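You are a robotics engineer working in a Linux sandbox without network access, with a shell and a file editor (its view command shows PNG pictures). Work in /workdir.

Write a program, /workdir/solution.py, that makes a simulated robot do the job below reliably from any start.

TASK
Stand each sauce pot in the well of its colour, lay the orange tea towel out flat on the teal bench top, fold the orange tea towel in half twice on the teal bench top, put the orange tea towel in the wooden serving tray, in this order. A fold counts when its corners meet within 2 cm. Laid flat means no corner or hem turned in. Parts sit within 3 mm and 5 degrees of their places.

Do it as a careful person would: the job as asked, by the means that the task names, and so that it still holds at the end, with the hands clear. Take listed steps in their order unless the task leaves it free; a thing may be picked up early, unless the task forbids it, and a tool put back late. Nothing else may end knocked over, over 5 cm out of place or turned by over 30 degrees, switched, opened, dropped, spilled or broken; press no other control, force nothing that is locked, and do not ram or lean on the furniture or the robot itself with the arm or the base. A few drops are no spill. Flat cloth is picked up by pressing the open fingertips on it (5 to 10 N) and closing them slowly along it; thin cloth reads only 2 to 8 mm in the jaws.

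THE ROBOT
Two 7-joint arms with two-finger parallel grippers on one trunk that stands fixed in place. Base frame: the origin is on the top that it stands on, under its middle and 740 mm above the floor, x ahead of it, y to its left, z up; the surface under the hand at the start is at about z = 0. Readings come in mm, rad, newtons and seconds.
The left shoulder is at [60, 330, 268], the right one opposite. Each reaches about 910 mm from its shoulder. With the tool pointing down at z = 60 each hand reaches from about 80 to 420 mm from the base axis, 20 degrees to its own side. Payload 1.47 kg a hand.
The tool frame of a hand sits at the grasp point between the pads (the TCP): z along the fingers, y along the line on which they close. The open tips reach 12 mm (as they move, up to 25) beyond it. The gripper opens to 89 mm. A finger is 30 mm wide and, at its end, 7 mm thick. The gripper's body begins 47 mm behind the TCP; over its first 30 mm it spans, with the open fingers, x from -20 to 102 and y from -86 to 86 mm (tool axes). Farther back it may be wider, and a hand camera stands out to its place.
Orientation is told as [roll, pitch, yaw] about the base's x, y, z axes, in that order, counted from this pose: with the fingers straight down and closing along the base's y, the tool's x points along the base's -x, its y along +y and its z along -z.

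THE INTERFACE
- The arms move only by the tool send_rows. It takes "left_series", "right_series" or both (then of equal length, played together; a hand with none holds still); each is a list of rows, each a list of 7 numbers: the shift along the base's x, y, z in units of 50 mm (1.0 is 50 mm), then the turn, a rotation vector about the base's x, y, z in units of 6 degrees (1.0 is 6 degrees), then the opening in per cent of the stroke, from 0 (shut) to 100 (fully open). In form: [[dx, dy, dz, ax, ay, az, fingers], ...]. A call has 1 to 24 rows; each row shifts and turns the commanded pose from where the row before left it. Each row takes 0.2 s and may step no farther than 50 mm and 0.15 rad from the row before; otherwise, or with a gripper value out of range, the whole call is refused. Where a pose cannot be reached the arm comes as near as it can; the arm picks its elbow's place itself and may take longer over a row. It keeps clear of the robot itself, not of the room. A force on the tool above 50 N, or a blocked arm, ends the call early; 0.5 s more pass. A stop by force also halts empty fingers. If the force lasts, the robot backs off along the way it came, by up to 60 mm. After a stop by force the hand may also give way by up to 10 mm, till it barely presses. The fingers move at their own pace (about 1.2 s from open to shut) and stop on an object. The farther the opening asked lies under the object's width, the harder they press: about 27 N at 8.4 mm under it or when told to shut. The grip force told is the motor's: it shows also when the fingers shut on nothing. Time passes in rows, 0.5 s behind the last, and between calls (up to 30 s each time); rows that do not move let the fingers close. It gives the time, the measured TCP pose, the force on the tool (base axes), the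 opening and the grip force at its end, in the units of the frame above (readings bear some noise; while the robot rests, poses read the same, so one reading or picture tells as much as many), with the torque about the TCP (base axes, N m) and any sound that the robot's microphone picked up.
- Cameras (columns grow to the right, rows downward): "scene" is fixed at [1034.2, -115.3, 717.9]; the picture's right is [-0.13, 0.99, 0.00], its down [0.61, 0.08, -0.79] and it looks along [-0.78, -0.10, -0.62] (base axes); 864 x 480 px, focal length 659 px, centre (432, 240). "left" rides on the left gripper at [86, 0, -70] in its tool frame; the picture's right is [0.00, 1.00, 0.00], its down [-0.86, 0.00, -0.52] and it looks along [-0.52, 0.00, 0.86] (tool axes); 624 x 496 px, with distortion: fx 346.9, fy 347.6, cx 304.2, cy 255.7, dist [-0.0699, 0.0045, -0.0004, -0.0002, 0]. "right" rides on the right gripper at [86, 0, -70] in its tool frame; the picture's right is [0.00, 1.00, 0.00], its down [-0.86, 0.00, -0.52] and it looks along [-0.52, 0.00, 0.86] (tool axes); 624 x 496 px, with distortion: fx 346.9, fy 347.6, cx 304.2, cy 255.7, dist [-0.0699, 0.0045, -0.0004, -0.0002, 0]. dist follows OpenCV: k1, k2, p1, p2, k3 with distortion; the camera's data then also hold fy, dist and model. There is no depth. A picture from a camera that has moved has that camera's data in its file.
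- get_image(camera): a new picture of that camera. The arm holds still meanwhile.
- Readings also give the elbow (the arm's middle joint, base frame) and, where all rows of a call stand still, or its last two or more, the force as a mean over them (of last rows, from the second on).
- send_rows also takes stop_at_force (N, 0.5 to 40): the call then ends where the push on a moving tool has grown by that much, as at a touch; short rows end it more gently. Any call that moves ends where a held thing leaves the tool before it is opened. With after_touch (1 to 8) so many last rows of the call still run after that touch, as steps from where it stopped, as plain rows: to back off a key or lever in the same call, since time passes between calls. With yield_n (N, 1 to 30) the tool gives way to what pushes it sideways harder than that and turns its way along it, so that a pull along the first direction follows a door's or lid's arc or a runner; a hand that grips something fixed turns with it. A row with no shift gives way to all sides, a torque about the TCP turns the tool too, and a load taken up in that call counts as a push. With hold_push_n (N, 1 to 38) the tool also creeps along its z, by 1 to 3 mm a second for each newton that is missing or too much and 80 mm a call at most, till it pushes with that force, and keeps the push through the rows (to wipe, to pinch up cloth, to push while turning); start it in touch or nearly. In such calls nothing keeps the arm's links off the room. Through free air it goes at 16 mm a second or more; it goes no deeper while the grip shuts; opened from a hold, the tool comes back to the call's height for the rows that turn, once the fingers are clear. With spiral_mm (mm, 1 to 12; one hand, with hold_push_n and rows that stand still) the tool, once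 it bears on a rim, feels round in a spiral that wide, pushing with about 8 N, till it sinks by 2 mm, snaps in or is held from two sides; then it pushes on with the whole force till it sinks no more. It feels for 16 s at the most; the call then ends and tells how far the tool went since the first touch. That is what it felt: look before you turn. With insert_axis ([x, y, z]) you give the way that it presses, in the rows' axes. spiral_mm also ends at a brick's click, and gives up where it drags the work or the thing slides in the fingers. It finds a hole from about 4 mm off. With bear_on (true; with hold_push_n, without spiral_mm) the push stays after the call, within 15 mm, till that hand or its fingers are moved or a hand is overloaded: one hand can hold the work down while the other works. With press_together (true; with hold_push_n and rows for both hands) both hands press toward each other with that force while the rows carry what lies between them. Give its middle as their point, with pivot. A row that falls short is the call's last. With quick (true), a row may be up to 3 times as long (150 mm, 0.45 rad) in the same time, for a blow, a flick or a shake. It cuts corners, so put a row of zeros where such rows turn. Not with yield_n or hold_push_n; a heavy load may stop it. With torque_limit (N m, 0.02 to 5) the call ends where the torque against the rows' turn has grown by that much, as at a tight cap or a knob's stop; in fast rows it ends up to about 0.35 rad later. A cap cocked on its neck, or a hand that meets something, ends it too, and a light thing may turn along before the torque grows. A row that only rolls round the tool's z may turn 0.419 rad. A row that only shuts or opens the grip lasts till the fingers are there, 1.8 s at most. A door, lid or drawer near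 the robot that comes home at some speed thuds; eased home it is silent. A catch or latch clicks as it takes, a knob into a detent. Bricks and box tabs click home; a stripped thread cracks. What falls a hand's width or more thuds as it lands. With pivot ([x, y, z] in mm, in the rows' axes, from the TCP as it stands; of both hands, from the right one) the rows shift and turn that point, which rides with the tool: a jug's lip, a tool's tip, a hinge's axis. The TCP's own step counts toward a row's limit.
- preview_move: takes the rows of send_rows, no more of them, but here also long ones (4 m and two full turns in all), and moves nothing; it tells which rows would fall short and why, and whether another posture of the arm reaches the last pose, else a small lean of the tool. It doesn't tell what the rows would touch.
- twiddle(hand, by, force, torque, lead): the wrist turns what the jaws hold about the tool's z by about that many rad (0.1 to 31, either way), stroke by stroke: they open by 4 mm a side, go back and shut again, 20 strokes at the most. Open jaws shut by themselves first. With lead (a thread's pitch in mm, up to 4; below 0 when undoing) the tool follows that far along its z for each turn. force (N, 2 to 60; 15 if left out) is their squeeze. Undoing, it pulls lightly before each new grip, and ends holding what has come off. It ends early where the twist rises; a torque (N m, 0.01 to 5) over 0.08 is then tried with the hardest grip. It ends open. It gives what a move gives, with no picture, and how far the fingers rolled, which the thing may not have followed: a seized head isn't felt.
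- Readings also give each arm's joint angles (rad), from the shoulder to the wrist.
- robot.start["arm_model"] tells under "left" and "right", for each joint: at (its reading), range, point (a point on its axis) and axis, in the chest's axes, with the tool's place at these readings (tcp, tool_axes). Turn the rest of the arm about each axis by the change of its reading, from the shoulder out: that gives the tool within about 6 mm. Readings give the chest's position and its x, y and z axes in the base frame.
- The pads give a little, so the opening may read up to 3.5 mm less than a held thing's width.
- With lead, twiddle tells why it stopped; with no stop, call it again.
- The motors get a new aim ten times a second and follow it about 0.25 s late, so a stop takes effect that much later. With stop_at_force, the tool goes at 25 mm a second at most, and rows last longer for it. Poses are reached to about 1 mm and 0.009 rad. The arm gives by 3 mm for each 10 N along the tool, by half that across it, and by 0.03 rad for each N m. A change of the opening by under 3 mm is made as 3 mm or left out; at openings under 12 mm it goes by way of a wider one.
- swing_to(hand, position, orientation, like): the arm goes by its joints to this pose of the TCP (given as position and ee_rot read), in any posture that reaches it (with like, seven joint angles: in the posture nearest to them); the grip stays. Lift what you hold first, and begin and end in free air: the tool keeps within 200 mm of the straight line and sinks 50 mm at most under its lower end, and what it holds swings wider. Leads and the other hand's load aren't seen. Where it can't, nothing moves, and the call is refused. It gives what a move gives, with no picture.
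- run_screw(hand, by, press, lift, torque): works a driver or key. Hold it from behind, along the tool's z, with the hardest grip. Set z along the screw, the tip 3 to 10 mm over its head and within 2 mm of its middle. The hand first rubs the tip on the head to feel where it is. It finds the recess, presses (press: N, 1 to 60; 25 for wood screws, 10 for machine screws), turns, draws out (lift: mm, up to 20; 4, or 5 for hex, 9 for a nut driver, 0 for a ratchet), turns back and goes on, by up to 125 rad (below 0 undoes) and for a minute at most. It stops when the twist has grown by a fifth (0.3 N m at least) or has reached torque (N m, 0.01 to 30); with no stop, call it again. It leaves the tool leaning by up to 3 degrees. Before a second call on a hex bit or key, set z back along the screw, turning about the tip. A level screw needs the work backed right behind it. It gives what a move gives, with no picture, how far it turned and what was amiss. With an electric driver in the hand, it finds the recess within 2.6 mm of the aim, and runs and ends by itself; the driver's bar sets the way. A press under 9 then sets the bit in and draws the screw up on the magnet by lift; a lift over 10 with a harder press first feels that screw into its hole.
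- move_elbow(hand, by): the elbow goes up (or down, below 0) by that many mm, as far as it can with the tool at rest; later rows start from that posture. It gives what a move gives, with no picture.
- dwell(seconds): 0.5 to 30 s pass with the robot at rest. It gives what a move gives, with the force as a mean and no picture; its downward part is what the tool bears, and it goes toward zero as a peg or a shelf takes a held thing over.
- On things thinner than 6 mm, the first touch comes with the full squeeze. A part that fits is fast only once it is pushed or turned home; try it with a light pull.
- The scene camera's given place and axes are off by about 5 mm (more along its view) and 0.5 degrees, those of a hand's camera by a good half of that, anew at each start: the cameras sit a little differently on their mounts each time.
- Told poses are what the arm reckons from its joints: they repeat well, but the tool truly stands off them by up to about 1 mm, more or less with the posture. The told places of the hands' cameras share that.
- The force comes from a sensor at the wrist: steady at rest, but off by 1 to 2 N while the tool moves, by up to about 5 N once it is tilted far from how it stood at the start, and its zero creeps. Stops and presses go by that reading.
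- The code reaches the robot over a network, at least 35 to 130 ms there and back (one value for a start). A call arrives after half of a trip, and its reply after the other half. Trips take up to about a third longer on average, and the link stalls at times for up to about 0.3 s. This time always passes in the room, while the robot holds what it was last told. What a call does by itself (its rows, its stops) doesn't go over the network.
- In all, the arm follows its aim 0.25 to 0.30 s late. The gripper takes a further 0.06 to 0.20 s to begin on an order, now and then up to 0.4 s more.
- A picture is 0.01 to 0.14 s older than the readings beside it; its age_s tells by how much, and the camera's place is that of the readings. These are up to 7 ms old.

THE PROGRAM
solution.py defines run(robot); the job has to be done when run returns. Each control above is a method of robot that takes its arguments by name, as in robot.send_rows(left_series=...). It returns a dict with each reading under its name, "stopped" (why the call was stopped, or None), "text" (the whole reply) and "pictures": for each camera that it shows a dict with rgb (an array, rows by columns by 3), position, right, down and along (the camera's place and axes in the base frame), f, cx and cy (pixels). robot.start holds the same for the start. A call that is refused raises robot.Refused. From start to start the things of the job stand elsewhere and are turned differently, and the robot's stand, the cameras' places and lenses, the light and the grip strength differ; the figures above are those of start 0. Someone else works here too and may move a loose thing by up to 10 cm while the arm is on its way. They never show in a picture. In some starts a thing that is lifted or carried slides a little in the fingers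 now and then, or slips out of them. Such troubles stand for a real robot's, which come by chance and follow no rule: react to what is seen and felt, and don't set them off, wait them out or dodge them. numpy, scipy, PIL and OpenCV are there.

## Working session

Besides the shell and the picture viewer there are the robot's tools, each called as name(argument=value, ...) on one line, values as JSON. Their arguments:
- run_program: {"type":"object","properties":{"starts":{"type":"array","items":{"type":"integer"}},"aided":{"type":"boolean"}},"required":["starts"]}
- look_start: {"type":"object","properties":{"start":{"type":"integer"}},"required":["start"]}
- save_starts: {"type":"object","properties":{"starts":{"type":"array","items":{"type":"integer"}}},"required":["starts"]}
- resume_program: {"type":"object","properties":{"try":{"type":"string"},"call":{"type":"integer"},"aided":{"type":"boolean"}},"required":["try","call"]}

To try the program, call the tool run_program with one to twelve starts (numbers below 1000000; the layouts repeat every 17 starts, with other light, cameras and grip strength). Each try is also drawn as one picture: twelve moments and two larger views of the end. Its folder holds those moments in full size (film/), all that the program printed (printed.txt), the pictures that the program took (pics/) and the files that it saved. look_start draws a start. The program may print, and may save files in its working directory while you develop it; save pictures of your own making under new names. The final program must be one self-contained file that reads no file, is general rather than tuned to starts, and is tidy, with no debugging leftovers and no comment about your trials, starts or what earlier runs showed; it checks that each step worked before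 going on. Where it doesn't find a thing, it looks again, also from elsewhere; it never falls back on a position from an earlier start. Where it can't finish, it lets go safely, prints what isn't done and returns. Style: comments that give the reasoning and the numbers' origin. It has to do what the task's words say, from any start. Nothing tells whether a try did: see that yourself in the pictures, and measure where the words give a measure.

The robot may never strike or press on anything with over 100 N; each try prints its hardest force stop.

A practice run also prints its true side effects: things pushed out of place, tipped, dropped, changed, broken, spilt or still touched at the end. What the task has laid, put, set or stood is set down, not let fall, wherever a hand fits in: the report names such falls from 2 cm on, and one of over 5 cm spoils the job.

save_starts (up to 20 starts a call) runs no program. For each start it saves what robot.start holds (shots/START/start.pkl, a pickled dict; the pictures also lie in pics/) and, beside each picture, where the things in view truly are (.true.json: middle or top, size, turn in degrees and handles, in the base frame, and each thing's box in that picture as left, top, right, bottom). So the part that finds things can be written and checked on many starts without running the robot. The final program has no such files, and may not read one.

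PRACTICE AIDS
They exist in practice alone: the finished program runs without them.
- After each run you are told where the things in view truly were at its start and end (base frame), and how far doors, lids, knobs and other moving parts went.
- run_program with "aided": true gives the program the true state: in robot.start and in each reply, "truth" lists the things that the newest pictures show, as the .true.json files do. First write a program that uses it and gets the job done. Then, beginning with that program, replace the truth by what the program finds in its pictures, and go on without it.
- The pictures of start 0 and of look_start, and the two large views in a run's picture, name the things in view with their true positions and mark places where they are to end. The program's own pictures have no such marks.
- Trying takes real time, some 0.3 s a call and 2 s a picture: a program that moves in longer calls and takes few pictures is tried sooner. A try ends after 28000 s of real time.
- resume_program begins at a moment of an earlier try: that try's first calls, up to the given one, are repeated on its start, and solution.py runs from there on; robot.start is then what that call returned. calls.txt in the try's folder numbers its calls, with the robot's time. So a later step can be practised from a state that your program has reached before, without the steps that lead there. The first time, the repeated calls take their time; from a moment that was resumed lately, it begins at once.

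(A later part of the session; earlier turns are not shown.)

```bash
cd /workdir/dev; cat p1_see.py dbg.py e4.py b.sh; cat tp.py
```

```text
# ------------------------------------------------- finding the rigid things

# Sizes in mm, measured in the hand cameras' pictures.
POT_RADIUS, POT_HEIGHT = 17.3, 60.0
COLOURS = ("red", "white", "green", "yellow")
RIM_RADIUS, RIM_Z, WELL_PITCH = 21.0, 24.0, 48.0   # middle of the 4 mm wide rim
FLOOR_Z, WALL_Z = 6.0, 32.0                        # the tray's floor and wall top
BOX = np.array([194.0, 240.0])                     # the tray without the wells' shelf
ROW_OFFSET, SHELF_END = 156.0, 182.0               # wells and shelf, from the box's middle


class Grid:
    """Square cells on the bench; the rows run along x, the columns along y."""

    def __init__(self, low, high, cell):
        self.low, self.cell = np.array(low, float), cell
        self.xy = np.stack(np.meshgrid(*(np.arange(a, b, cell) for a, b in zip(low, high)),
                                       indexing="ij"), axis=-1)

    def index(self, xy):
        return (np.asarray(xy, float) - self.low) / self.cell

    def place(self, index):
        return self.low + np.asarray(index, float) * self.cell

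    def share(self, views, material, z):
        """For each cell, the share of the views seeing it that show the material."""
        shown, seen = 0.0, 0.3
        for view in views:
            shown = shown + view.sample(view.mask[material], at(self.xy, z))
            clear = view.mask[material] | ~(view.mask["dark"] | view.mask["white"])
            seen = seen + view.sample(clear, at(self.xy, z))
        return shown / seen


def square(middle, span):
    """Places 2 mm apart, up to `span` either way from the middle."""
    return Grid(middle - span, middle + span, 2.0).xy.reshape(-1, 2)


def outline(mask):
    """The outer contour of the mask's largest patch, as (column, row) points."""
    contours = cv2.findContours(mask.astype(np.uint8), cv2.RETR_EXTERNAL, cv2.CHAIN_APPROX_NONE)[0]
    return max(contours, key=cv2.contourArea)[:, 0] if contours else np.zeros((0, 2), np.int32)


def depth_in(polygon, points):
    """How far the points lie inside a convex, anticlockwise polygon; below 0 outside."""
    edges = np.roll(polygon, -1, axis=0) - polygon
    inward = left_of(edges / np.linalg.norm(edges, axis=1, keepdims=True))
    return (np.asarray(points)[..., :2] @ inward.T - (polygon * inward).sum(axis=1)).min(axis=-1)


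def rectangle(middle, yaw, size):
    signs = np.array([[-1, -1], [1, -1], [1, 1], [-1, 1]]) / 2
    return middle + signs * size @ direction([yaw, yaw + 90])


def find_bench(views):
    """The outline, anticlockwise, of as much of the bench top as the views show."""
    grid = Grid((-400, -1100), (800, 1100), 4.0)
    teal = ndimage.binary_closing(grid.share(views, "teal", 0.0) > 0.45, iterations=2)
    points = outline(ndimage.binary_opening(teal, iterations=3))
    if len(points) < 200:
        return None
    hull = cv2.convexHull(grid.place(points[:, ::-1]).astype(np.float32))
    return cv2.approxPolyDP(hull, 4.0, True)[:, 0].astype(float)


class Tray:
    """The middle of the tray's box and the direction from there to the row of wells."""

    def __init__(self, middle, yaw):
        self.middle, self.yaw = np.array(middle, float), float(yaw)

    @cached_property
    def wells(self):
        along = WELL_PITCH * (np.arange(4)[:, None] - 1.5) * direction(self.yaw - 90)
        return self.middle + ROW_OFFSET * direction(self.yaw) + along

    @cached_property
    def box(self):
        return rectangle(self.middle, self.yaw, BOX[::-1])

    @cached_property
    def footprint(self):
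        middle = self.middle + (SHELF_END - BOX[1] / 2) / 2 * direction(self.yaw)
        return rectangle(middle, self.yaw, np.array([SHELF_END + BOX[1] / 2, BOX[0]]))

    def pattern(self, xy):
        """Weights for the points: wood on the box but not around it, colour on the wells."""
        local = (xy - self.middle) @ direction([self.yaw, self.yaw + 90]).T
        beyond = (np.abs(local) - BOX[::-1] / 2 + 2).max(axis=-1)
        wells = np.linalg.norm(xy[..., None, :] - self.wells, axis=-1).min(axis=-1) < RIM_RADIUS + 2
        inside = (beyond < 0) & (beyond > -22)
        around = (beyond > 0) & (beyond < 22) & (local[..., 0] < BOX[1] / 2)
        return inside / inside.sum() - around / around.sum(), wells / wells.sum()


def find_tray(views, bench):
    """Matches the tray's pattern over the whole bench, first coarsely in its turn."""
    grid = Grid(bench.min(axis=0), bench.max(axis=0), 3.0)
    wood = grid.share(views, "wood", WALL_Z / 2)
    tint = sum(grid.share(views, colour, RIM_Z) for colour in ("red", "green", "yellow"))
    patch = Grid((-210, -210), (211, 211), grid.cell).xy

    def match(yaw):
        weights = Tray((0, 0), yaw).pattern(patch)
        score = sum(signal.correlate(image, w, "same", "fft") for image, w in zip((wood, tint), weights))
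        return score.max(), yaw, np.unravel_index(score.argmax(), score.shape)

    coarse = max(map(match, np.arange(0.0, 360.0, 8.0)))[1]
    score, yaw, index = max(map(match, coarse + np.arange(-5.0, 5.5, 1.0)))
    return Tray(grid.place(index), yaw) if score > 0.55 else None


def rim_score(view, places):
    """A well's rim is a ring that is brighter than what lies just in and outside it."""
    bright = view.colour.max(axis=2)
    ring = direction(np.arange(0.0, 360.0, 7.5))
    inner, rim, outer = (view.sample(bright, at(places[:, None] + (RIM_RADIUS + d) * ring, RIM_Z))
                         for d in (-3.5, 0.0, 3.5))
    return np.minimum(rim - inner, rim - outer).clip(-0.03, 0.1).mean(axis=1)


def find_rims(view, tray):
    """The four rims' middles and scores (0.1 for a whole rim) near the tray's place.
    The row is fitted as a whole first, so that no rim is taken for its neighbour."""
    def row(yaw):
        spread = Tray((0, 0), yaw).wells - Tray((0, 0), yaw).wells.mean(axis=0)
        place, score = climb(lambda p: sum(rim_score(view, p + s) for s in spread),
                             tray.wells.mean(axis=0), 12.0)
        return score, place + spread

    guess = max((row(tray.yaw + d) for d in (-3, -1.5, 0, 1.5, 3)), key=lambda r: r[0])[1]
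    places, scores = zip(*(climb(lambda p: rim_score(view, p), g, 2.4) for g in guess))
    return np.array(places), np.array(scores)


def tray_from_rims(rims):
    yaw = heading((np.arange(4) - 1.5) @ rims) + 90
    return Tray(rims.mean(axis=0) - ROW_OFFSET * direction(yaw), yaw)


def rim_votes(view, rims):
    """For each rim, the share of it that shows each of the colours."""
    points = at(rims[:, None] + RIM_RADIUS * direction(np.arange(0.0, 360.0, 10.0)), RIM_Z)
    return np.array([view.sample(view.mask[c], points).mean(axis=1) for c in COLOURS]).T


def fit_mount(sightings, z, shape, guess):
    """How far a hand camera sits off its told place, from (view, places) of the same
    marks at height z, seen with the hand turned several ways. `shape` gives the marks'
    places from a few unknowns, which are returned too, as is the misfit in mm. The
    stated errors, 3 mm and 0.3 degrees, are the prior; a mark is found to 0.3 mm."""
    pixels = [(view.picture, view.project(at(places, z))) for view, places in sightings]

    def misfit(x):
        off = [(View(picture, x[:6]).on_level(u, z) - shape(x[6:])) / 0.3 for picture, u in pixels]
        return np.r_[np.ravel(off), x[:3] / 3.0, x[3:6] / 0.3]

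    fit = optimize.least_squares(misfit, np.r_[np.zeros(6), guess], loss="soft_l1")
    return fit.x[:6], fit.x[6:], 0.3 * float(np.std(fit.fun[:-6]))


def pot_outline(view, places, foot, grow):
    """Points on the outline of upright pots as this camera sees them, `grow` mm
    outside it: first 19 round the far half of the lid, then 8 down the sides."""
    away = places - view.origin[:2]
    turn = np.r_[np.linspace(-90, 90, 19), [90] * 4, [-90] * 4]
    height = np.r_[[POT_HEIGHT] * 19, [20, 30, 40, 50] * 2]
    outward = direction(np.degrees(np.arctan2(away[:, 1:], away[:, :1])) + turn)
    return at(places[:, None] + (POT_RADIUS + grow) * outward, foot + height)


def pot_score(view, colour, places, foot):
    """Near 1 where the lid and the sides have the colour and the surroundings have not."""
    lid = at(places[:, None] + np.r_[[[0, 0]], 11 * direction(np.arange(0.0, 360.0, 45.0))],
             foot + POT_HEIGHT)
    own, body = view.mask[colour], view.mask[colour] | view.mask["white"]   # white labels
    inside = view.sample(body, pot_outline(view, places, foot, -5.0)).mean(axis=1)
    outside = view.sample(own, pot_outline(view, places, foot, 5.0)).mean(axis=1)
    return np.minimum(view.sample(own, lid).mean(axis=1), inside) - outside


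def find_pot(view, colour, region, foot=0.0):
    """The best (score, place) for an upright pot among the points of `region`."""
    lid = view.sample(view.mask[colour], at(region, foot + POT_HEIGHT))
    places = region[lid > 0.5]
    if not len(places):
        return 0.0, None
    scores = pot_score(view, colour, places, foot)

    def contrast(p):
        inner, outer = (view.sample(view.colour, pot_outline(view, p, foot, g)) for g in (-0.9, 0.9))
        return np.linalg.norm(inner - outer, axis=2).clip(0, 0.35).mean(axis=1)

    best = places[scores > scores.max() - 0.02]
    best = best[np.linalg.norm(best - places[scores.argmax()], axis=1) < 10].mean(axis=0)
    return float(scores.max()), climb(contrast, best, 4.0)[0]


def pot_drop(view, place, foot):
    """How far a held pot has slid down: where the far edge of its lid and the near
    edge of its foot both show best."""
    away = direction(heading(place - view.origin[:2]) + np.linspace(-50, 50, 15))

    def edges(drop):
        contrast = 1.0
        for outward, z in ((away, foot + POT_HEIGHT - drop), (-away, foot - drop)):
            inner, outer = (view.sample(view.colour, at(place + (POT_RADIUS + g) * outward, z)) for g in (-1.5, 1.5))
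            contrast *= np.linalg.norm(inner - outer, axis=1).clip(0, 0.25).mean()
        return contrast * (1 - abs(drop) / 60)

    return max(np.arange(-4.0, 25.0, 0.5), key=edges)


def pot_shape(view, colour, near, foot, allowed):
    """For a pot that may have toppled: fits the outline of a standing and of a lying pot
    to the patch of its colour nearest to `near`, among the places that are `allowed`.
    Returns its place and, if it lies, the direction of its lid; None if neither fits."""
    z, grid = foot + POT_RADIUS, Grid(near - 130, near + 130, 0.8)
    # Glare and the label hide much of its colour, so all near that counts that is no background.
    own, body = (ndimage.binary_opening((view.sample(mask, at(grid.xy, z)) > 0.5) & allowed(grid.xy), iterations=3)
                 for mask in (view.mask[colour], ~np.any([view.mask[m] for m in ("teal", "wood", "dark", "orange")], axis=0)))
    patches, count = ndimage.label((own | body) & (ndimage.distance_transform_edt(~own) < 28))
    patches = [grid.xy[patches == k + 1] for k in range(count)]
    patch = min((p for p in patches if len(p) > 1200), key=lambda p: dist(p.mean(axis=0), near), default=None)
    if patch is None:
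        return None
    hull, eye = cv2.convexHull(patch.astype(np.float32)), view.origin
    ring = POT_RADIUS * direction(np.arange(0.0, 360.0, 15.0))

    def misfit(middle, axis, side):
        rims = np.concatenate([middle + end * axis + ring @ [side, np.cross(axis, side)]
                               for end in (-POT_HEIGHT / 2, POT_HEIGHT / 2)])
        shape = cv2.convexHull((eye + (rims - eye) * (eye[2] - z) / (eye[2] - rims[:, 2:]))[:, :2].astype(np.float32))
        shared = cv2.intersectConvexConvex(hull, shape)[0]
        return 1 - shared / (cv2.contourArea(hull) + cv2.contourArea(shape) - shared)

    def fit(cost, start):
        return optimize.minimize(cost, start, method="Nelder-Mead",
                                 options={"initial_simplex": start + 6 * np.tri(len(start) + 1, len(start), -1)})

    middle, size, yaw = cv2.minAreaRect(hull)
    stands = fit(lambda x: misfit(at(x, foot + POT_HEIGHT / 2), UP, np.eye(3)[0]), np.array(middle))
    lies = fit(lambda x: misfit(at(x, z), at(direction(x[2]), 0), UP), np.r_[middle, yaw + 90 * (size[0] < size[1])])
    LOG("shape", colour, stands.fun, lies.fun, lies.x, seam(view, at(lies.x, z), at(direction(lies.x[2]), 0)), seam(view, at(lies.x, z), -at(direction(lies.x[2]), 0)))
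    if min(stands.fun, lies.fun) > 0.2:
        return None
    if stands.fun < lies.fun:
        return stands.x, None
    return lies.x[:2], max(lies.x[2], lies.x[2] + 180, key=lambda lid: seam(view, at(lies.x, z), at(direction(lid), 0)))


def seam(view, middle, axis):
    """How sharply a pot's side changes 6 to 17 mm from its end along `axis`: the lid's
    edge and the label's lie there, while the foot is smooth."""
    side = unit(np.cross(axis, view.origin - middle))
    band = POT_RADIUS * direction(np.arange(-50.0, 51.0, 5.0)) @ [np.cross(side, axis), side]
    colours = view.sample(view.colour, middle + np.arange(13.0, 24.0, 0.5)[:, None, None] * axis + band)
    return float(np.linalg.norm(colours[4:] - colours[:-4], axis=2).mean(axis=1).max())

import time as _time, traceback as _tb
np.set_printoptions(precision=2, suppress=True, linewidth=200)
def _f(x):
    if isinstance(x, (float, np.floating)): return '%.3g' % x if abs(x) < 100 else '%.0f' % x
    if isinstance(x, np.ndarray):
        m = np.abs(x).max() if x.size else 0
        return str(np.round(x.astype(float), 2).tolist() if m < 5 else np.round(x.astype(float), 1).tolist() if m < 100 else np.round(x).astype(int).tolist()).replace(' ', '')
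    if isinstance(x, (tuple, list)): return '(' + ' '.join(map(_f, x)) + ')'
    if isinstance(x, dict): return '{' + ' '.join(_f(np.array(v) if isinstance(v, list) else v) for v in x.values()) + '}'
    return str(x)
def LOG(*a):
    with open('log.txt', 'a') as f: print(*map(_f, a), file=f)
def truth(a, name):
    r = [x for x in a.now.get('truth') or [] if name in x['name']]
    return r[0] if r else None
def TRUE(a, name):
    t = truth(a, {'red': 'chilli', 'white': 'garlic', 'green': 'mint', 'yellow': 'mango'}.get(name, name))
    return t and {k: v for k, v in t.items() if k in (('own_corners', 'lies_open', 'top_z') if name == 'towel' else ('centre', 'tilt'))}
def DEBUG_LOOK(a, cam='scene'):
    if a.aided: a.look(cam); LOG('  scene', '#%d' % a.pics, a.calls, TRUE(a, 'towel'), [a.opening(h) for h in HANDS])
def DEBUG_LIMIT(a):
    if a.now['time'] > T_LIMIT: raise GiveUp('time')
T_LIMIT = 1150
def DEBUG_CORNERS(a, stage, history):
    t = truth(a, 'towel')
    if not (a.aided and t and stage >= 2 and history[-2:] != [stage] * 2): return
    C = np.array(t['own_corners'], float); mid = np.array(t['centre'][:2], float)
    groups = [C] if stage > 2 else [C[[0, 3]], C[[1, 2]]]
    LOG('SPREAD', stage, [round(max(dist(p, q) for p in g for q in g)) for g in groups], C)
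    for g in groups:
        c = g.mean(axis=0); hand = a.nearer_hand(c)
        v = a.look_at(hand, c, 170.0)
        if v: LOG('  close', stage, '#%d' % a.pics, hand, TRUE(a, 'towel'))
class Dbg(TowelJob):
    calls = 0
    def note(self, reply):
        self.calls += 1
        if reply.get('stopped') and 'as was asked' not in reply['stopped']: LOG('   STOP', self.calls, reply['stopped'][:110])
        for h in HANDS:
            if reply.get(h + '_elbow', [0])[0] < -100: LOG('   ELBOW', self.calls, h, np.array(reply[h + '_elbow']))
        return super().note(reply)
    def reaches(self, paths):
        self.calls += 1
        series = self.rows(paths, step=400.0, row_turn=1.5)
        try: text = self.robot.preview_move(**{h + "_series": r for h, r in series.items()})['text']
        except self.robot.Refused as e: text = 'short REFUSED ' + str(e)
        r = 'short' not in text
        if not r: LOG('   short', self.calls, [(h, p[-1].p, p[-1].yaw, p[-1].lean) for h, p in paths.items()], text[:260].replace('\n', ' '))
        return r
    pics = 0
    def look(self, camera):
        self.pics += 1
        return super().look(camera)
    def travel(self, hand, goal, *a, **k):
        r = super().travel(hand, goal, *a, **k)
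        if not r: LOG('   no travel', self.calls, hand, self.pose(hand).p, goal.p, goal.yaw, goal.lean)
        return r
    def move(self, paths, step=48.0, **o):
        r = super().move(paths, step, **o)
        for h, p in paths.items():
            g = p if isinstance(p, Pose) else p[-1]
            if not r and self.off(h, g) > 8: LOG('   OFF', self.calls, h, self.pose(h).p, g.p, g.yaw, g.lean)
        return r
def main(robot, *steps):
    j = Dbg(robot); j.aided = bool(robot.start.get('truth'))
    try:
        for s in steps: s(j)
    except GiveUp as e: LOG('GIVEUP', e); print('GIVEUP', e)
    except Exception: LOG(_tb.format_exc()); print(_tb.format_exc()[-300:])
    j.drop_all() if hasattr(j, 'lead') else None
    for h in HANDS: j.park(h)
    LOG('done', j.now['time'], _time.process_time())
def run(robot):
    main(robot, Dbg.survey, Dbg.calibrate, Dbg.stand_pots, Dbg.do_towel)
cd /workdir; cat dev/p0_core.py dev/p1_see.py dev/p1t_see.py dev/p2_room.py dev/p3_pots.py dev/p4_towel.py dev/dbg.py "$@" > solution.py; python3 -c "import ast;ast.parse(open(\"solution.py\").read())"; date
import sys,glob,re; sys.path.insert(0,'/workdir/dev')
from o1 import *
np.set_printoptions(precision=1,suppress=True)
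for d in sorted(sum((glob.glob('/workdir/runs/%s_*'%r) for r in sys.argv[1:]),[])):
    L=open(d+'/log.txt').read().split('\n')
    F=sorted((f for f in glob.glob(d+'/pics/*.png') if '/000_' not in f),key=lambda f:int(f.split('/')[-1].split('_')[0]))
    for i,l in enumerate(L):
        if not l.startswith('  pic '): continue
        m=re.search(r't (\S+) \((\S+) ',l); t=re.search(r'(\[\[.*?\]\])',l)
        if not (m and t): continue
        C=np.array(json.loads(t.group(1)),float); f=F[int(re.search(r'#(\d+)',l).group(1))-1]; sh=float(m.group(2))
        sp=max(dist(p,q) for p in C for q in C)
        if L[i+1].startswith('STATE 1'):
            o=Outline(View(load(f)),BENCH,FAR); mid,_,size=o.box; al=o.axis(np.array([0,-1.])); out=[]
            for sign in (-1,1):
                rim=o.points[(o.points-mid)@al*sign>size[0]/2-60]; ac=(rim-mid)@left_of(al)
                spot=mid+sign*(size[0]/2-18)*al+(ac.min()+ac.max())/2*left_of(al)
                s=np.arange(-16.,17); P=spot+s[:,None,None]*left_of(al)-sign*np.arange(-8,40,2)[:,None]*al
                pale=ndimage.uniform_filter1d(o.view.sample(o.view.pale,at(P,2.)).mean(1),11)
                out.append((s[pale.argmax()],round(float(np.ptp(pale)),2)))
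            S=next((x for x in L[i:] if x.startswith('SPREAD 2')),'')
            print(d[-11:],'flat',out,S[:100])
        elif .2<sh<.3 and sp<100 and np.ptp(C[:,2])<40:
            intray=C[:,2].min()>5.5 and 'STATE' not in L[i+1]
            v=View(load(f)); c=C.mean(0)
            b=re.search(r'\((\[.*?\]) (\S+) (\[.*?\])\)',l); bm=np.array(json.loads(b.group(1)),float)
            o=Outline(v,rectangle(bm,float(b.group(2)),np.array([228.,182])),None,14.) if intray else Outline(v,BENCH,FAR,8.)
            if not o.found: continue
            k=np.linalg.norm(o.frame-c[:2],axis=1).argmin(); fr=o.frame
            a,n=unit(fr[k^1]-fr[k]),unit(fr[3-k]-fr[k])
            sc,org,ax=o.weave(fr[k],a,n,(-6,-3,0,3,6),16,((13,100),(9,90)))
            print(d[-11:],m.group(1),'tray' if intray else '    ','spread %.0f'%sp,'box',o.box[2],o.spans.min(1),o.spans.max(1),'cut %.0f'%o.cuts.max(),'face %.2f'%o.face(),'top %.2f'%sc,np.array([a,n])@(org-fr[k]),'true',[tuple(int(x) for x in np.r_[np.array([a,n])@(p[:2]-fr[k]),p[2]]) for p in C])
```

```bash
cd /workdir; cp -r dev dev_073; timeout 300 python3 dev/tp.py 073; python3 dev/sm.py 073; cat dev/mock.py | head -120
```

```text
073_start55 flat [(np.float64(-2.0), 0.21), (np.float64(-1.0), 0.24)] SPREAD 2 (5 17) [[428,-187,3],[422,-576,18],[425,-586,4],[425,-190,1]]
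073_start56 flat [(np.float64(6.0), 0.22), (np.float64(6.0), 0.21)] SPREAD 2 (10 8) [[345,-452,1],[384,-58,1],[388,-51,3],[352,-446,5]]
073_start56 470      spread 69 box [188.4 150.1] [180.7 140. ] [187.4 148.4] cut 17 face 0.69 top 0.61 [17.6  9.5] true [(68, 11, 8), (8, 23, 2), (0, 20, 4), (56, 13, 21)]
073_start56 503      spread 74 box [197.8 175.7] [187.5 145.2] [196.6 161. ] cut 27 face 0.54 top 0.30 [-10.8   6.9] true [(83, 25, 8), (17, 38, 1), (10, 36, 3), (64, 21, 13)]
073_start56 513      spread 74 box [200.7 162.6] [193.7 142.7] [200.2 159.3] cut 14 face 0.51 top 0.35 [-2.5  3.7] true [(89, 22, 8), (22, 33, 1), (15, 30, 3), (70, 17, 13)]
073_start56 flat [(np.float64(-4.0), 0.21), (np.float64(-1.0), 0.24)] SPREAD 2 (9 9) [[390,-53,8],[348,-445,2],[345,-453,1],[387,-57,1]]
073_start58 flat [(np.float64(5.0), 0.2), (np.float64(7.0), 0.2)] SPREAD 2 (5 8) [[406,-169,1],[407,-562,8],[412,-567,12],[408,-172,5]]
073_start58 824      spread 9 box [196.9 142.8] [193.7 133.6] [196.6 141.8] cut 7 face 0.87 top 0.90 [-0.2  6. ] true [(1, 3, 1), (2, 2, 8), (-2, 1, 6), (5, 0, 2)]
073_start58 867      spread 14 box [175.4 147.6] [153.2 140. ] [172.7 144.8] cut 9 face 0.82 top 0.87 [14.7 13.5] true [(-9, 16, -11), (-12, 12, 2), (-17, 13, -1), (-9, 12, -4)]
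073_start58 924 tray spread 15 box [184.6 139.7] [175.4 127.7] [184.4 134.9] cut 3 face 0.91 top 0.91 [-0.9  4.4] true [(0, 10, 16), (10, 0, 18), (2, 1, 19), (0, 5, 19)]
073_start60 flat [(np.float64(-1.0), 0.2), (np.float64(-3.0), 0.23)] SPREAD 2 (73 8) [[412,-57,1],[410,-448,8],[406,-454,5],[360,-108,1]]
073_start60 670      spread 86 box [202.5 143.5] [196.5 134.4] [202.5 138.4] cut 8 face 0.87 top 0.86 [-4.  8.] true [(20, 6, 1), (4, 5, 1), (0, 14, 8), (72, 57, 1)]
073_start60 724      spread 87 box [175.6 140.9] [171.4 133.5] [174.8 138. ] cut 10 face 0.87 top 0.90 [7.9 6.1] true [(-4, 6, 1), (-22, 6, 1), (-25, 14, 5), (47, 58, 1)]
073_start60 754      spread 82 box [163.5 141. ] [162.  133.5] [163.5 138.3] cut 11 face 0.88 top 0.89 [-4.  4.] true [(-13, 5, -6), (-26, 4, -15), (-31, 12, -11), (35, 56, 1)]
073_start64 flat [(np.float64(6.0), 0.18), (np.float64(4.0), 0.21)] SPREAD 2 (25 5) [[359,-121,5],[358,-515,1],[363,-515,3],[353,-145,3]]
073_start64 1145      spread 30 box [201.8 148.4] [194.2 133.8] [200.9 145.9] cut 9 face 0.79 top 0.82 [-0.5 10. ] true [(3, 9, 4), (10, 14, 29), (5, 8, 21), (22, 10, 2)]
073_start64 1154      spread 30 box [201.6 148.4] [195.5 132.7] [200.  146.4] cut 8 face 0.79 top 0.82 [-2.6  9.9] true [(3, 9, 4), (9, 13, 29), (5, 8, 21), (22, 10, 2)]
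073_start65 flat [(np.float64(4.0), 0.22), (np.float64(6.0), 0.21)] SPREAD 2 (4 8) [[417,-580,4],[417,-183,1],[423,-181,6],[420,-578,6]]
073_start65 934      spread 9 box [204.  145.5] [201. 138.] [204.  145.5] cut 6 face 0.90 top 0.91 [8. 6.] true [(4, 3, 7), (8, 8, 1), (6, 3, 4), (5, 3, 6)]
073_start65 967      spread 17 box [179.2 148.1] [175.6 139.7] [176.6 145. ] cut 6 face 0.86 top 0.91 [-14.3   9.6] true [(-20, 5, 5), (-14, 11, -10), (-19, 6, 0), (-20, 5, 3)]
073_start65 1010 tray spread 8 box [183.1 141.1] [175.3 130. ] [181.8 138.3] cut 3 face 0.91 top 0.91 [-7. 10.] true [(-10, 4, 14), (-10, 9, 7), (-13, 5, 12), (-10, 3, 12)]
073_start67 356      spread 79 box [256.  135.8] [165.6  54.9] [255. 125.] cut 59 face 0.21 top 0.17 [  8.2 -12. ] true [(54, 44, 3), (0, 81, 1), (49, 27, 4), (79, 86, 1)]
073_start67 357      spread 79 box [207.8 157.7] [122.7  80.9] [184.4 150.5] cut 35 face 0.25 top 0.50 [-5.8  1.7] true [(25, 60, 3), (1, 0, 1), (11, 72, 4), (69, 39, 1)]
073_start67 flat [(np.float64(5.0), 0.23), (np.float64(6.0), 0.22)] SPREAD 2 (6 6) [[407,-549,1],[407,-156,10],[409,-156,16],[411,-551,5]]
073_start67 690      spread 18 box [202.2 143.8] [189.6 136.6] [199.6 140.9] cut 5 face 0.74 top 0.84 [16.2 11.7] true [(18, 10, 8), (9, 6, 4), (8, 3, 6), (0, 9, 7)]
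073_start67 729      spread 19 box [180.9 143.1] [177.8 136.6] [178.6 141.1] cut 6 face 0.81 top 0.87 [-4.3 11.9] true [(-5, 5, 8), (-14, 1, -2), (-16, 0, 0), (-23, 3, 1)]
073_start67 739      spread 21 box [174.9 144.8] [172.6 138.1] [172.6 142.4] cut 5 face 0.83 top 0.87 [-10.3  13.8] true [(-11, 6, 9), (-20, 4, -5), (-22, 1, -3), (-28, 4, -4)]
073_start67 783 tray spread 20 box [193.5 139.4] [164.6 125.9] [190.7 137.2] cut 18 face 0.67 top 0.81 [16.4  9.4] true [(22, 2, 14), (5, 0, 11), (4, -2, 14), (2, 0, 15)]
51 (0) ~!~area[328,-332]|.18H|.34T~|.47L+|.29H-|.58H|.33T-|.46H-|.51L+|.34H-|.41H-|.42H-|.51H|.25T- GIVEUP time 1184
53 (2)  GIVEUP not in their wells: red 582
55 (4) ~area[376,-386]|.17H|.33T-|.56H|.35T~|.24H-|.55H|.33T-|.57L+|.89d|.96d|.97d|.97c|.98L|.96L-|.84d|.86d|.86L+|.84?d|.97c
   S1@859
   S2@895 (5 17) F0
   S2@910 F0
   S2@910 F0
   S2@910-|.58H-|.59L+|.66L- GIVEUP time 1168
56 (5) area[332,-234]|.28H-|.58L+|.82d|.86d|.94?d|.97d|.96d
   S1@373
   S2@406 (10 8) F
   S3@470 (69) C~|.22H|.25T-|.52L+|.75d|.91???d|.89d|.90L-|.87d|.93???c|.95c|.96L|.97d|.97c|.97d
   S1@874
   S2@910 (9 9) F|.28H-|.58L+|.74?d|.76?d|.77L-|.82????d GIVEUP time 1170
57 (6) area[354,-356]|.23H-|.44H-|.49H-|.54L+|.77L-|.71L+|.78d|.83d|.96c|.96L+|.85d|.86d|.87L-|.76d|.76d|.75H-|.55L+|.56H-|.57H|.24T|.31T-|.64L+|.74d|.73d|.74L- GIVEUP time 1194
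58 (7) area[358,-370]|.25H-|.47H-|.55H-|.57H-|.57L+|.66L-|.91d|.92d|.95d|.95d|.96d|.96c
   S1@728
   S2@762 (5 8) F
   S3@824 (9) C~ C C h4.7 land (15) END 933 {24 [[452,-38,16],[439,-46,18],[ 937
60 (9) area[358,-252]|.22H|.32T-|.58L+|.65L-|.82d|.87???d|.92d|.91c|.92?L+|.89d|.94d|.94d|.95d
   S1@570
   S2@610 (73 8) F
   S3@670 (86) C C C h4.9 land (87)|.17H|.30T-|.36H|.23T-|.54H|.28T- GIVEUP time 1200
62 (11) area[358,-9]|.19H|.33T-|.70L+|.89?d|.96d|.97d|.96d|.97c|.96d|.97d|.97L+!|.27H-|.50L+|.82?d|.89d|.90d|.90L~|.70L-|.94d|.95d|.96d|.96d|.96d|.96d|.97L+!|.27H-|.51H-|.75d|.82d|.82d|.82L+ GIVEUP time 1187
63 (12) area[321,-248]|.27H|.32T|.29T|.38L+|.66L-|.84?d|.93??L+|.72H-|.45H-|.41H-|.48H-|.48H|.29T-|.39H-|.46H-|.59L+|.67H-|.57L+ GIVEUP time 1188
64 (13) area[310,-319]|.25H|.33T-|.59H-|.36H-|.38H-|.35H-|.35H-|.35H|.32T|.35T|.35H|.42T-|.45L+|.75L-|.76d|.79d|.92d|.96?c
   S1@1049
   S2@1089 (25 5) F
   S3@1145 (30)
   S3@1154 GIVEUP time 1164
65 (14) ~~area[369,-381]|.19H|.35T-|.31H-|.65L+|.82d|.84d|.93?d|.96d|.96d|.97L|.93L+|.83d|.85d|.90?d|.94d|.95d|.97c|.97d|.98d|.98L-|.95d|.98c|.99d
   S1@841
   S2@874 (4 8) F
   S3@934 (9) C C h5.1 land (8) END 1019 {23 [[299,-55,14],[303,-53,7],[ 1023
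67 (16) area[358,-352]|.20H~|.18H|.33T|.32T-|.58H~|.21H|.19T-|.56L+|.76d|.81d|.87d|.90d|.97c
   S1@592
   S2@630 (6 6) F
   S3@690 (18) C~ C C h4.5 land (20)|.18H|.21T|.18T|.13T|.16T|.10T|.14T|.19T-! GIVEUP time 1204
"""Crude kinematic stand-in for the robot: only for catching programming errors."""
import sys, pickle, json, numpy as np, cv2, runpy, os
from scipy.spatial.transform import Rotation as Rot
G = runpy.run_path('/workdir/solution.py'); View=G['View']; at=G['at']; direction=G['direction']; rectangle=G['rectangle']
R0=np.diag([-1.,1,-1])
COL={'red':(195,85,77),'white':(238,238,228),'green':(108,160,95),'yellow':(220,183,80)}
SAID=set()
def once(*a):
    if (a[0],a[1]//15) not in SAID: SAID.add((a[0],a[1]//15)); print(*a)
class Cloth:
    def __init__(s,c,k):
        s.n=(16,11); U=np.stack(np.meshgrid(np.linspace(-199,199,16),np.linspace(-134,134,11),indexing='ij'),-1).reshape(-1,2); s.U=U
        a=k*1.1; W=U@direction([a*57,a*57+90]); s.X=at(c+np.c_[50*np.sin(W[:,0]/70)+.1*W[:,1],90*np.sin(W[:,1]/90)+.1*W[:,0]],1.)
        if os.environ.get('FLAT'): s.X=at(np.array([355,-340.])+U[:,::-1]*(1.04,1),1.)
        s.D=np.linalg.norm(U[:,None]-U,axis=2); s.I,s.J=np.nonzero(np.triu(s.D<40,1)); s.L=s.D[s.I,s.J]; s.pin={}
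    def step(s,tips):
        if not s.pin and s.X[:,2].max()<3: return
        X=s.X; N=len(X)
        for _ in range(8):
            X[:,2]=np.maximum(X[:,2]-12,1)
            for it in range(8):
                d=X[s.J]-X[s.I]; l=np.linalg.norm(d,axis=1)+1e-6; e=(l-s.L)/l; air=(X[s.I,2]>3)|(X[s.J,2]>3); c=(np.where(e>0,e,np.maximum(e,-1)*.5*air))[:,None]*d*.22
                w=np.where(X[:,2]>3,1,.5)
                for k in range(3): X[:,k]+=w*(np.bincount(s.I,c[:,k],N)-np.bincount(s.J,c[:,k],N))
                for h,(i,o) in s.pin.items():
                    d=X-tips[h]; l=np.linalg.norm(d,axis=1)+1e-6; X[:]=tips[h]+d*np.minimum(1,s.D[i]/l)[:,None]
                for h,(i,o) in s.pin.items(): X[i]=tips[h]
                X[:,2]=np.maximum(X[:,2],1)
    def taut(s,tips):
        return len(s.pin)==2 and np.linalg.norm(tips['left']-tips['right'])>s.D[s.pin['left'][0],s.pin['right'][0]]
class Robot:
    class Refused(Exception): pass
    def __init__(s,k):
        s.start=pickle.load(open(f'/workdir/shots/{k}/start.pkl','rb')); s.t=0; s.calls=0
        T={x['name']:x for x in json.load(open(f'/workdir/shots/{k}/pics/000_scene.true.json'))['things']}
        s.p={h:np.array(s.start[h+'_position']) for h in('left','right')}; s.R={h:R0.copy() for h in s.p}; s.g={h:89. for h in s.p}
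        s.pots={c:at(T[n+' sauce pot']['centre'],0) for c,n in zip(COL,('chilli','garlic','mint','mango'))}
        s.tray=G['Tray'](T['serving tray']['top'][:2],T['serving tray']['yaw']+90); s.held={}
        s.bench=rectangle(np.array(T.get('teal bench top',{'top':{5:[150,150],7:[200,-100]}.get(k%17,[180,50])})['top'][:2]),0,np.array([690,1290]))
        s.ch={h:G['Chain'](s.start['arm_model'][h],np.array(s.start['chest position'])) for h in s.p}; s.q={h:np.array(s.start[h+'_joint angles']) for h in s.p}; s.rear=0; s.swings=0
        s.cloth=Cloth(np.array(T['orange tea towel']['centre'][:2]),k)
    def reply(s,stopped=None):
        r={'stopped':stopped,'text':'every row is in reach','time':s.t,'pictures':{},'truth':[{'name':'towel','own_corners':s.cloth.X[[0,10,165,175]].round().tolist()}]}; s.calls+=1
        for h in s.p:
            y=330 if h=='left' else -330
            tw=G['wrap'](G['Pose'].of(s.p[h],s.R[h]).yaw-G['heading'](s.p[h][:2]-[60,y])-180)
            r.update({h+'_position':s.p[h].round(1).tolist(),h+'_ee_rot':Rot.from_matrix(s.R[h]@R0).as_euler('xyz').tolist(),h+'_opening':s.g[h],h+'_contact_force':[0,0,0],h+'_mean force':[0,0,0],h+'_gripper_force':0,h+'_elbow':s.ch[h].state(s.q[h])[0][3].tolist(),h+'_joint angles':s.q[h].tolist()})
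        return r
    def send_rows(s,left_series=None,right_series=None,**k):
        json.dumps([left_series,right_series,k])
        if left_series and right_series: assert len(left_series)==len(right_series)
        for n in range(len(left_series or right_series)):
            for h,rows in (('left',left_series),('right',right_series)):
                if rows is None: continue
                assert 1<=len(rows)<=24
                r=rows[n]
                q=3 if k.get('quick') else 1
                assert np.linalg.norm(r[:3])<=q and np.radians(6*np.linalg.norm(r[3:6]))<=.15*q and 0<=r[6]<=100,r
                s.p[h]=s.p[h]+50*np.array(r[:3]); s.R[h]=Rot.from_rotvec(6*np.array(r[3:6]),degrees=True).as_matrix()@s.R[h]
                s.q[h]=s.ch[h].solve(s.q[h],s.p[h],s.R[h])[0]; P,A,t,_=s.ch[h].state(s.q[h]); s.rear=min(s.rear,G['elbow_rear'](P[3,0],A[3,0]))
                if np.linalg.norm(t-s.p[h])>8: once('ik',s.calls,h,s.p[h].round(),t.round())
                if (s.q[h]<s.ch[h].range[:,0]).any() or (s.q[h]>s.ch[h].range[:,1]).any(): once('limit',s.calls,h,np.degrees(s.q[h]).round())
                g=r[6]*.89
                if g>36: s.held.pop(h,None)
                elif h not in s.held:
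                    for c,p in s.pots.items():
                        if np.linalg.norm(p+[0,0,56]-s.p[h])<15: s.held[h]=(c,s.R[h].T@(p-s.p[h]))
                tip=s.p[h]+25*s.R[h][:,2]
                if g>10: s.cloth.pin.pop(h,None)
                elif g<1 and s.g[h]>5 and h not in s.held:
                    d=np.linalg.norm(s.cloth.X-tip,axis=1)
                    if d.min()<28: s.cloth.pin[h]=(d.argmin(),0)
                s.g[h]=33. if h in s.held else max(g,(6. if os.environ.get('FLAT') else 3.)*(h in s.cloth.pin))
                if h in s.held: s.pots[s.held[h][0]]=s.p[h]+s.R[h]@s.held[h][1]
            tips={h:s.p[h]+25*s.R[h][:,2] for h in s.p}; s.cloth.step(tips)
            if k.get('stop_at_force')==3 and s.cloth.taut(tips): return s.reply('as was asked')
            if np.linalg.norm(s.p['left']-s.p['right'])<170: once('hands close',s.calls,s.p)
        s.t+=.2*len(left_series or right_series)+.6
        return s.reply()
    def preview_move(s,left_series=None,right_series=None,**k):
        if len(left_series or right_series)>24: print('long preview'); raise s.Refused()
        return s.reply()
    def dwell(s,seconds): return s.reply()
    def swing_to(s,hand,position,orientation,like=None):
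        s.p[hand]=np.array(position); s.R[hand]=Rot.from_euler('xyz',orientation).as_matrix()@R0; q=np.array(like)
        for _ in range(6): q=s.ch[hand].solve(q,s.p[hand],s.R[hand])[0]
        s.q[hand]=q; s.t+=1.5; s.swings+=1; return s.reply()
    def get_image(s,camera):
        p=dict(s.start['pictures'][camera])
        if camera!='scene':
            R=s.R[camera]; p.update(position=s.p[camera]+R@[86,0,-70],right=R@[0,1,0],down=R@[-.8556,0,-.5176],along=R@[-.5176,0,.8556])
        v=View(p); im=np.zeros_like(p['rgb']); im[:]=(110,120,60)
        def poly(P,c,dense=False):
            if dense: P=np.concatenate([np.linspace(a,b,40) for a,b in zip(P,np.roll(P,-1,0))])
            u=v.project(P); u=u[u[:,0]>-9000]
            if len(u)>2: cv2.fillPoly(im,[cv2.convexHull((u*16).astype(np.int32))],c,cv2.LINE_AA,4)
        poly(at(s.bench,0),(88,130,130),True); poly(at(s.tray.footprint,5),(120,97,68),True)
        poly(at(rectangle(s.tray.middle,s.tray.yaw,np.array([240,194])),16),(163,131,93),True); C=direction(np.arange(0,360,10.))
        X=s.cloth.X.reshape(16,11,3)
        for i in range(15):
            for j in range(10): poly(X[i:i+2,j:j+2].reshape(4,3),(190,118,70))
        for c,w in zip(COL,s.tray.wells): poly(at(w+23*C,24),COL[c]); poly(at(w+19*C,24),(120,97,68))
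        for c,q in sorted(s.pots.items(),key=lambda i:-np.linalg.norm(i[1]-v.origin)): poly(np.r_[at(q[:2]+17.3*C,max(q[2],24*(q[2]>3))),at(q[:2]+17.3*C,q[2]+60)],COL[c])
        p['rgb']=im; cv2.imwrite('%03d.jpg'%s.calls,im[:,:,::-1]); r=s.reply(); r['pictures']={camera:p}; return r
os.makedirs('/tmp/mock'+os.environ.get('M','')+'',exist_ok=True); os.chdir('/tmp/mock'+os.environ.get('M','')+'')
for k in sys.argv[1:]:
    os.system('rm -f /tmp/mock'+os.environ.get('M','')+'/*')
    r=Robot(int(k)); G['run'](r); print(k,'t=%.0f'%r.t,r.calls,'swings',r.swings,'rear %.0f'%r.rear,os.popen('grep -cE "^(plan|relay)" log.txt; grep -E "GIVEUP|FENCE|no travel|no hover|UNREACH|no pinch|Error" log.txt|head -6; tail -1 log.txt').read().replace('\n','; '),[round(float(np.linalg.norm(r.pots[c][:2]-w)),1) for c,w in zip(COL,r.tray.wells)])
```

```bash
cd /workdir; grep -h -A3 "^FOLD" runs/073_*/log.txt | cut -c1-260 | grep -E "FOLD|pinch"; grep -h -A8 "^FOLD" runs/073_*/log.txt | grep -E "scene" | awk '{print $NF, $(NF-1)}' | head -30; grep -h -B1 "^STATE 2" runs/073_*/log.txt | cut -c1-170
```

```text
FOLD () [362,-585] [361,-187] 907
FOLD () [362,-585] [362,-187] 910
FOLD () [362,-585] [362,-187] 910
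FOLD ((11 right 174)) [281,-436] [324,-38] 416
  pinch ((right [291,-391,4] 174 3.7)) 447
FOLD ((11 right 175)) [284,-443] [321,-42] 921
  pinch ((right [292,-396,3] 174 12.9)) 941
FOLD ((2.35 right 180)) [346,-567] [344,-170] 773
  pinch ((right [350,-524,1] 180 9.9)) 796
FOLD ((2.55 right 180)) [343,-451] [346,-56] 621
  pinch ((right [351,-406,3] 179 9.2)) 645
FOLD ((5.78 right 180)) [294,-521] [296,-122] 1100
  pinch ((right [299,-476,2] 180 11.7)) 1120
FOLD ((2.33 right 180)) [354,-580] [358,-178] 884
  pinch ((right [359,-536,1] 179 10.5)) 906
FOLD ((2.36 right 180)) [343,-551] [341,-153] 643
  pinch ((right [348,-508,1] 180 9.9)) 665
3.7) (40
43.7) (40
88.8) (40
12.6) (39.6
44.4) (39.6
88.8) (39.6
3.9) (39.5
43.9) (39.5
88.9) (39.5
4.3) (39.6
43.6) (39.6
88.7) (39.6
10.9) (39.5
43.9) (39.5
88.9) (39.5
5.1) (40.2
44.1) (40.2
88.9) (40.2
4.5) (39.9
43.5) (39.9
88.8) (39.9
  pic #76 right t 895 (0.509 ([361,-386] 90.2 [400,151]) [395,143] [400,145] [4.9,1.07,4.6,2.73] 1) {18 [[428,-187,3],[422,-576,18],[425,-586,4],[425,-190,1]] 0.51}
STATE 2 895 0.879
--
  pic #79 right t 910 (0.507 ([362,-386] 90 [400,150]) [396,142] [400,144] [5.1,0.6,3.2,2.5] 1) {18 [[428,-187,3],[422,-576,18],[425,-586,4],[425,-190,1]] 0.51}
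STATE 2 910 0.888
--
  pic #80 right t 910 (0.506 ([362,-386] 90 [400,150]) [395,142] [400,145] [4.92,1.12,2.11,2.19] 1) {18 [[428,-187,3],[422,-576,18],[425,-586,4],[425,-190,1]] 0.51}
STATE 2 910 0.883
--
  pic #81 right t 910 (0.506 ([362,-386] 90 [400,150]) [396,142] [400,145] [5.1,1.2,2.7,2.6] 1) {18 [[428,-187,3],[422,-576,18],[425,-586,4],[425,-190,1]] 0.51}
STATE 2 910 0.885
--
  pic #42 right t 406 (0.507 ([303,-238] 83.8 [404,150]) [396,141] [403,145] [3.95,4.75,3.08,1.66] 1) {12 [[345,-452,1],[384,-58,1],[388,-51,3],[352,-446,5]] 0.52}
STATE 2 406 0.871
--
  pic #91 right t 910 (0.513 ([302,-242] 84.7 [406,149]) [398,140] [402,147] [2.0,1.9,1.9,12.2] 1) {16 [[390,-53,8],[348,-445,2],[345,-453,1],[387,-57,1]] 0.51}
STATE 2 910 0.868
--
  pic #71 right t 762 (0.5 ([345,-369] 90.3 [403,148]) [396,140] [400,143] [0.94,1.67,1.75,1.71] 1) {13 [[406,-169,1],[407,-562,8],[412,-567,12],[408,-172,5]] 0.5}
STATE 2 762 0.882
--
  pic #67 right t 610 (0.494 ([345,-253] 89.5 [400,146]) [391,140] [396,143] [1.66,4.98,0.44,3.12] 1) {15 [[412,-57,1],[410,-448,8],[406,-454,5],[360,-108,1]] 0.51}
STATE 2 610 0.902
--
  pic #87 right t 1089 (0.498 ([295,-320] 89.8 [401,146]) [396,139] [399,143] [4.27,0.25,4.15,2.49] 1) {23 [[359,-121,5],[358,-515,1],[363,-515,3],[353,-145,3]] 0.52}
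STATE 2 1089 0.905
--
  pic #93 right t 874 (0.497 ([356,-379] 89.5 [404,146]) [399,138] [404,143] [2.2,4.5,3.7,5.5] 1) {9 [[417,-580,4],[417,-183,1],[423,-181,6],[420,-578,6]] 0.53}
STATE 2 874 0.869
--
  pic #63 right t 630 (0.513 ([342,-352] 90.3 [402,148]) [396,144] [400,147] [3.5,5.1,0.6,2.2] 1) {16 [[407,-549,1],[407,-156,10],[409,-156,16],[411,-551,5]] 0.52}
STATE 2 630 0.909
```

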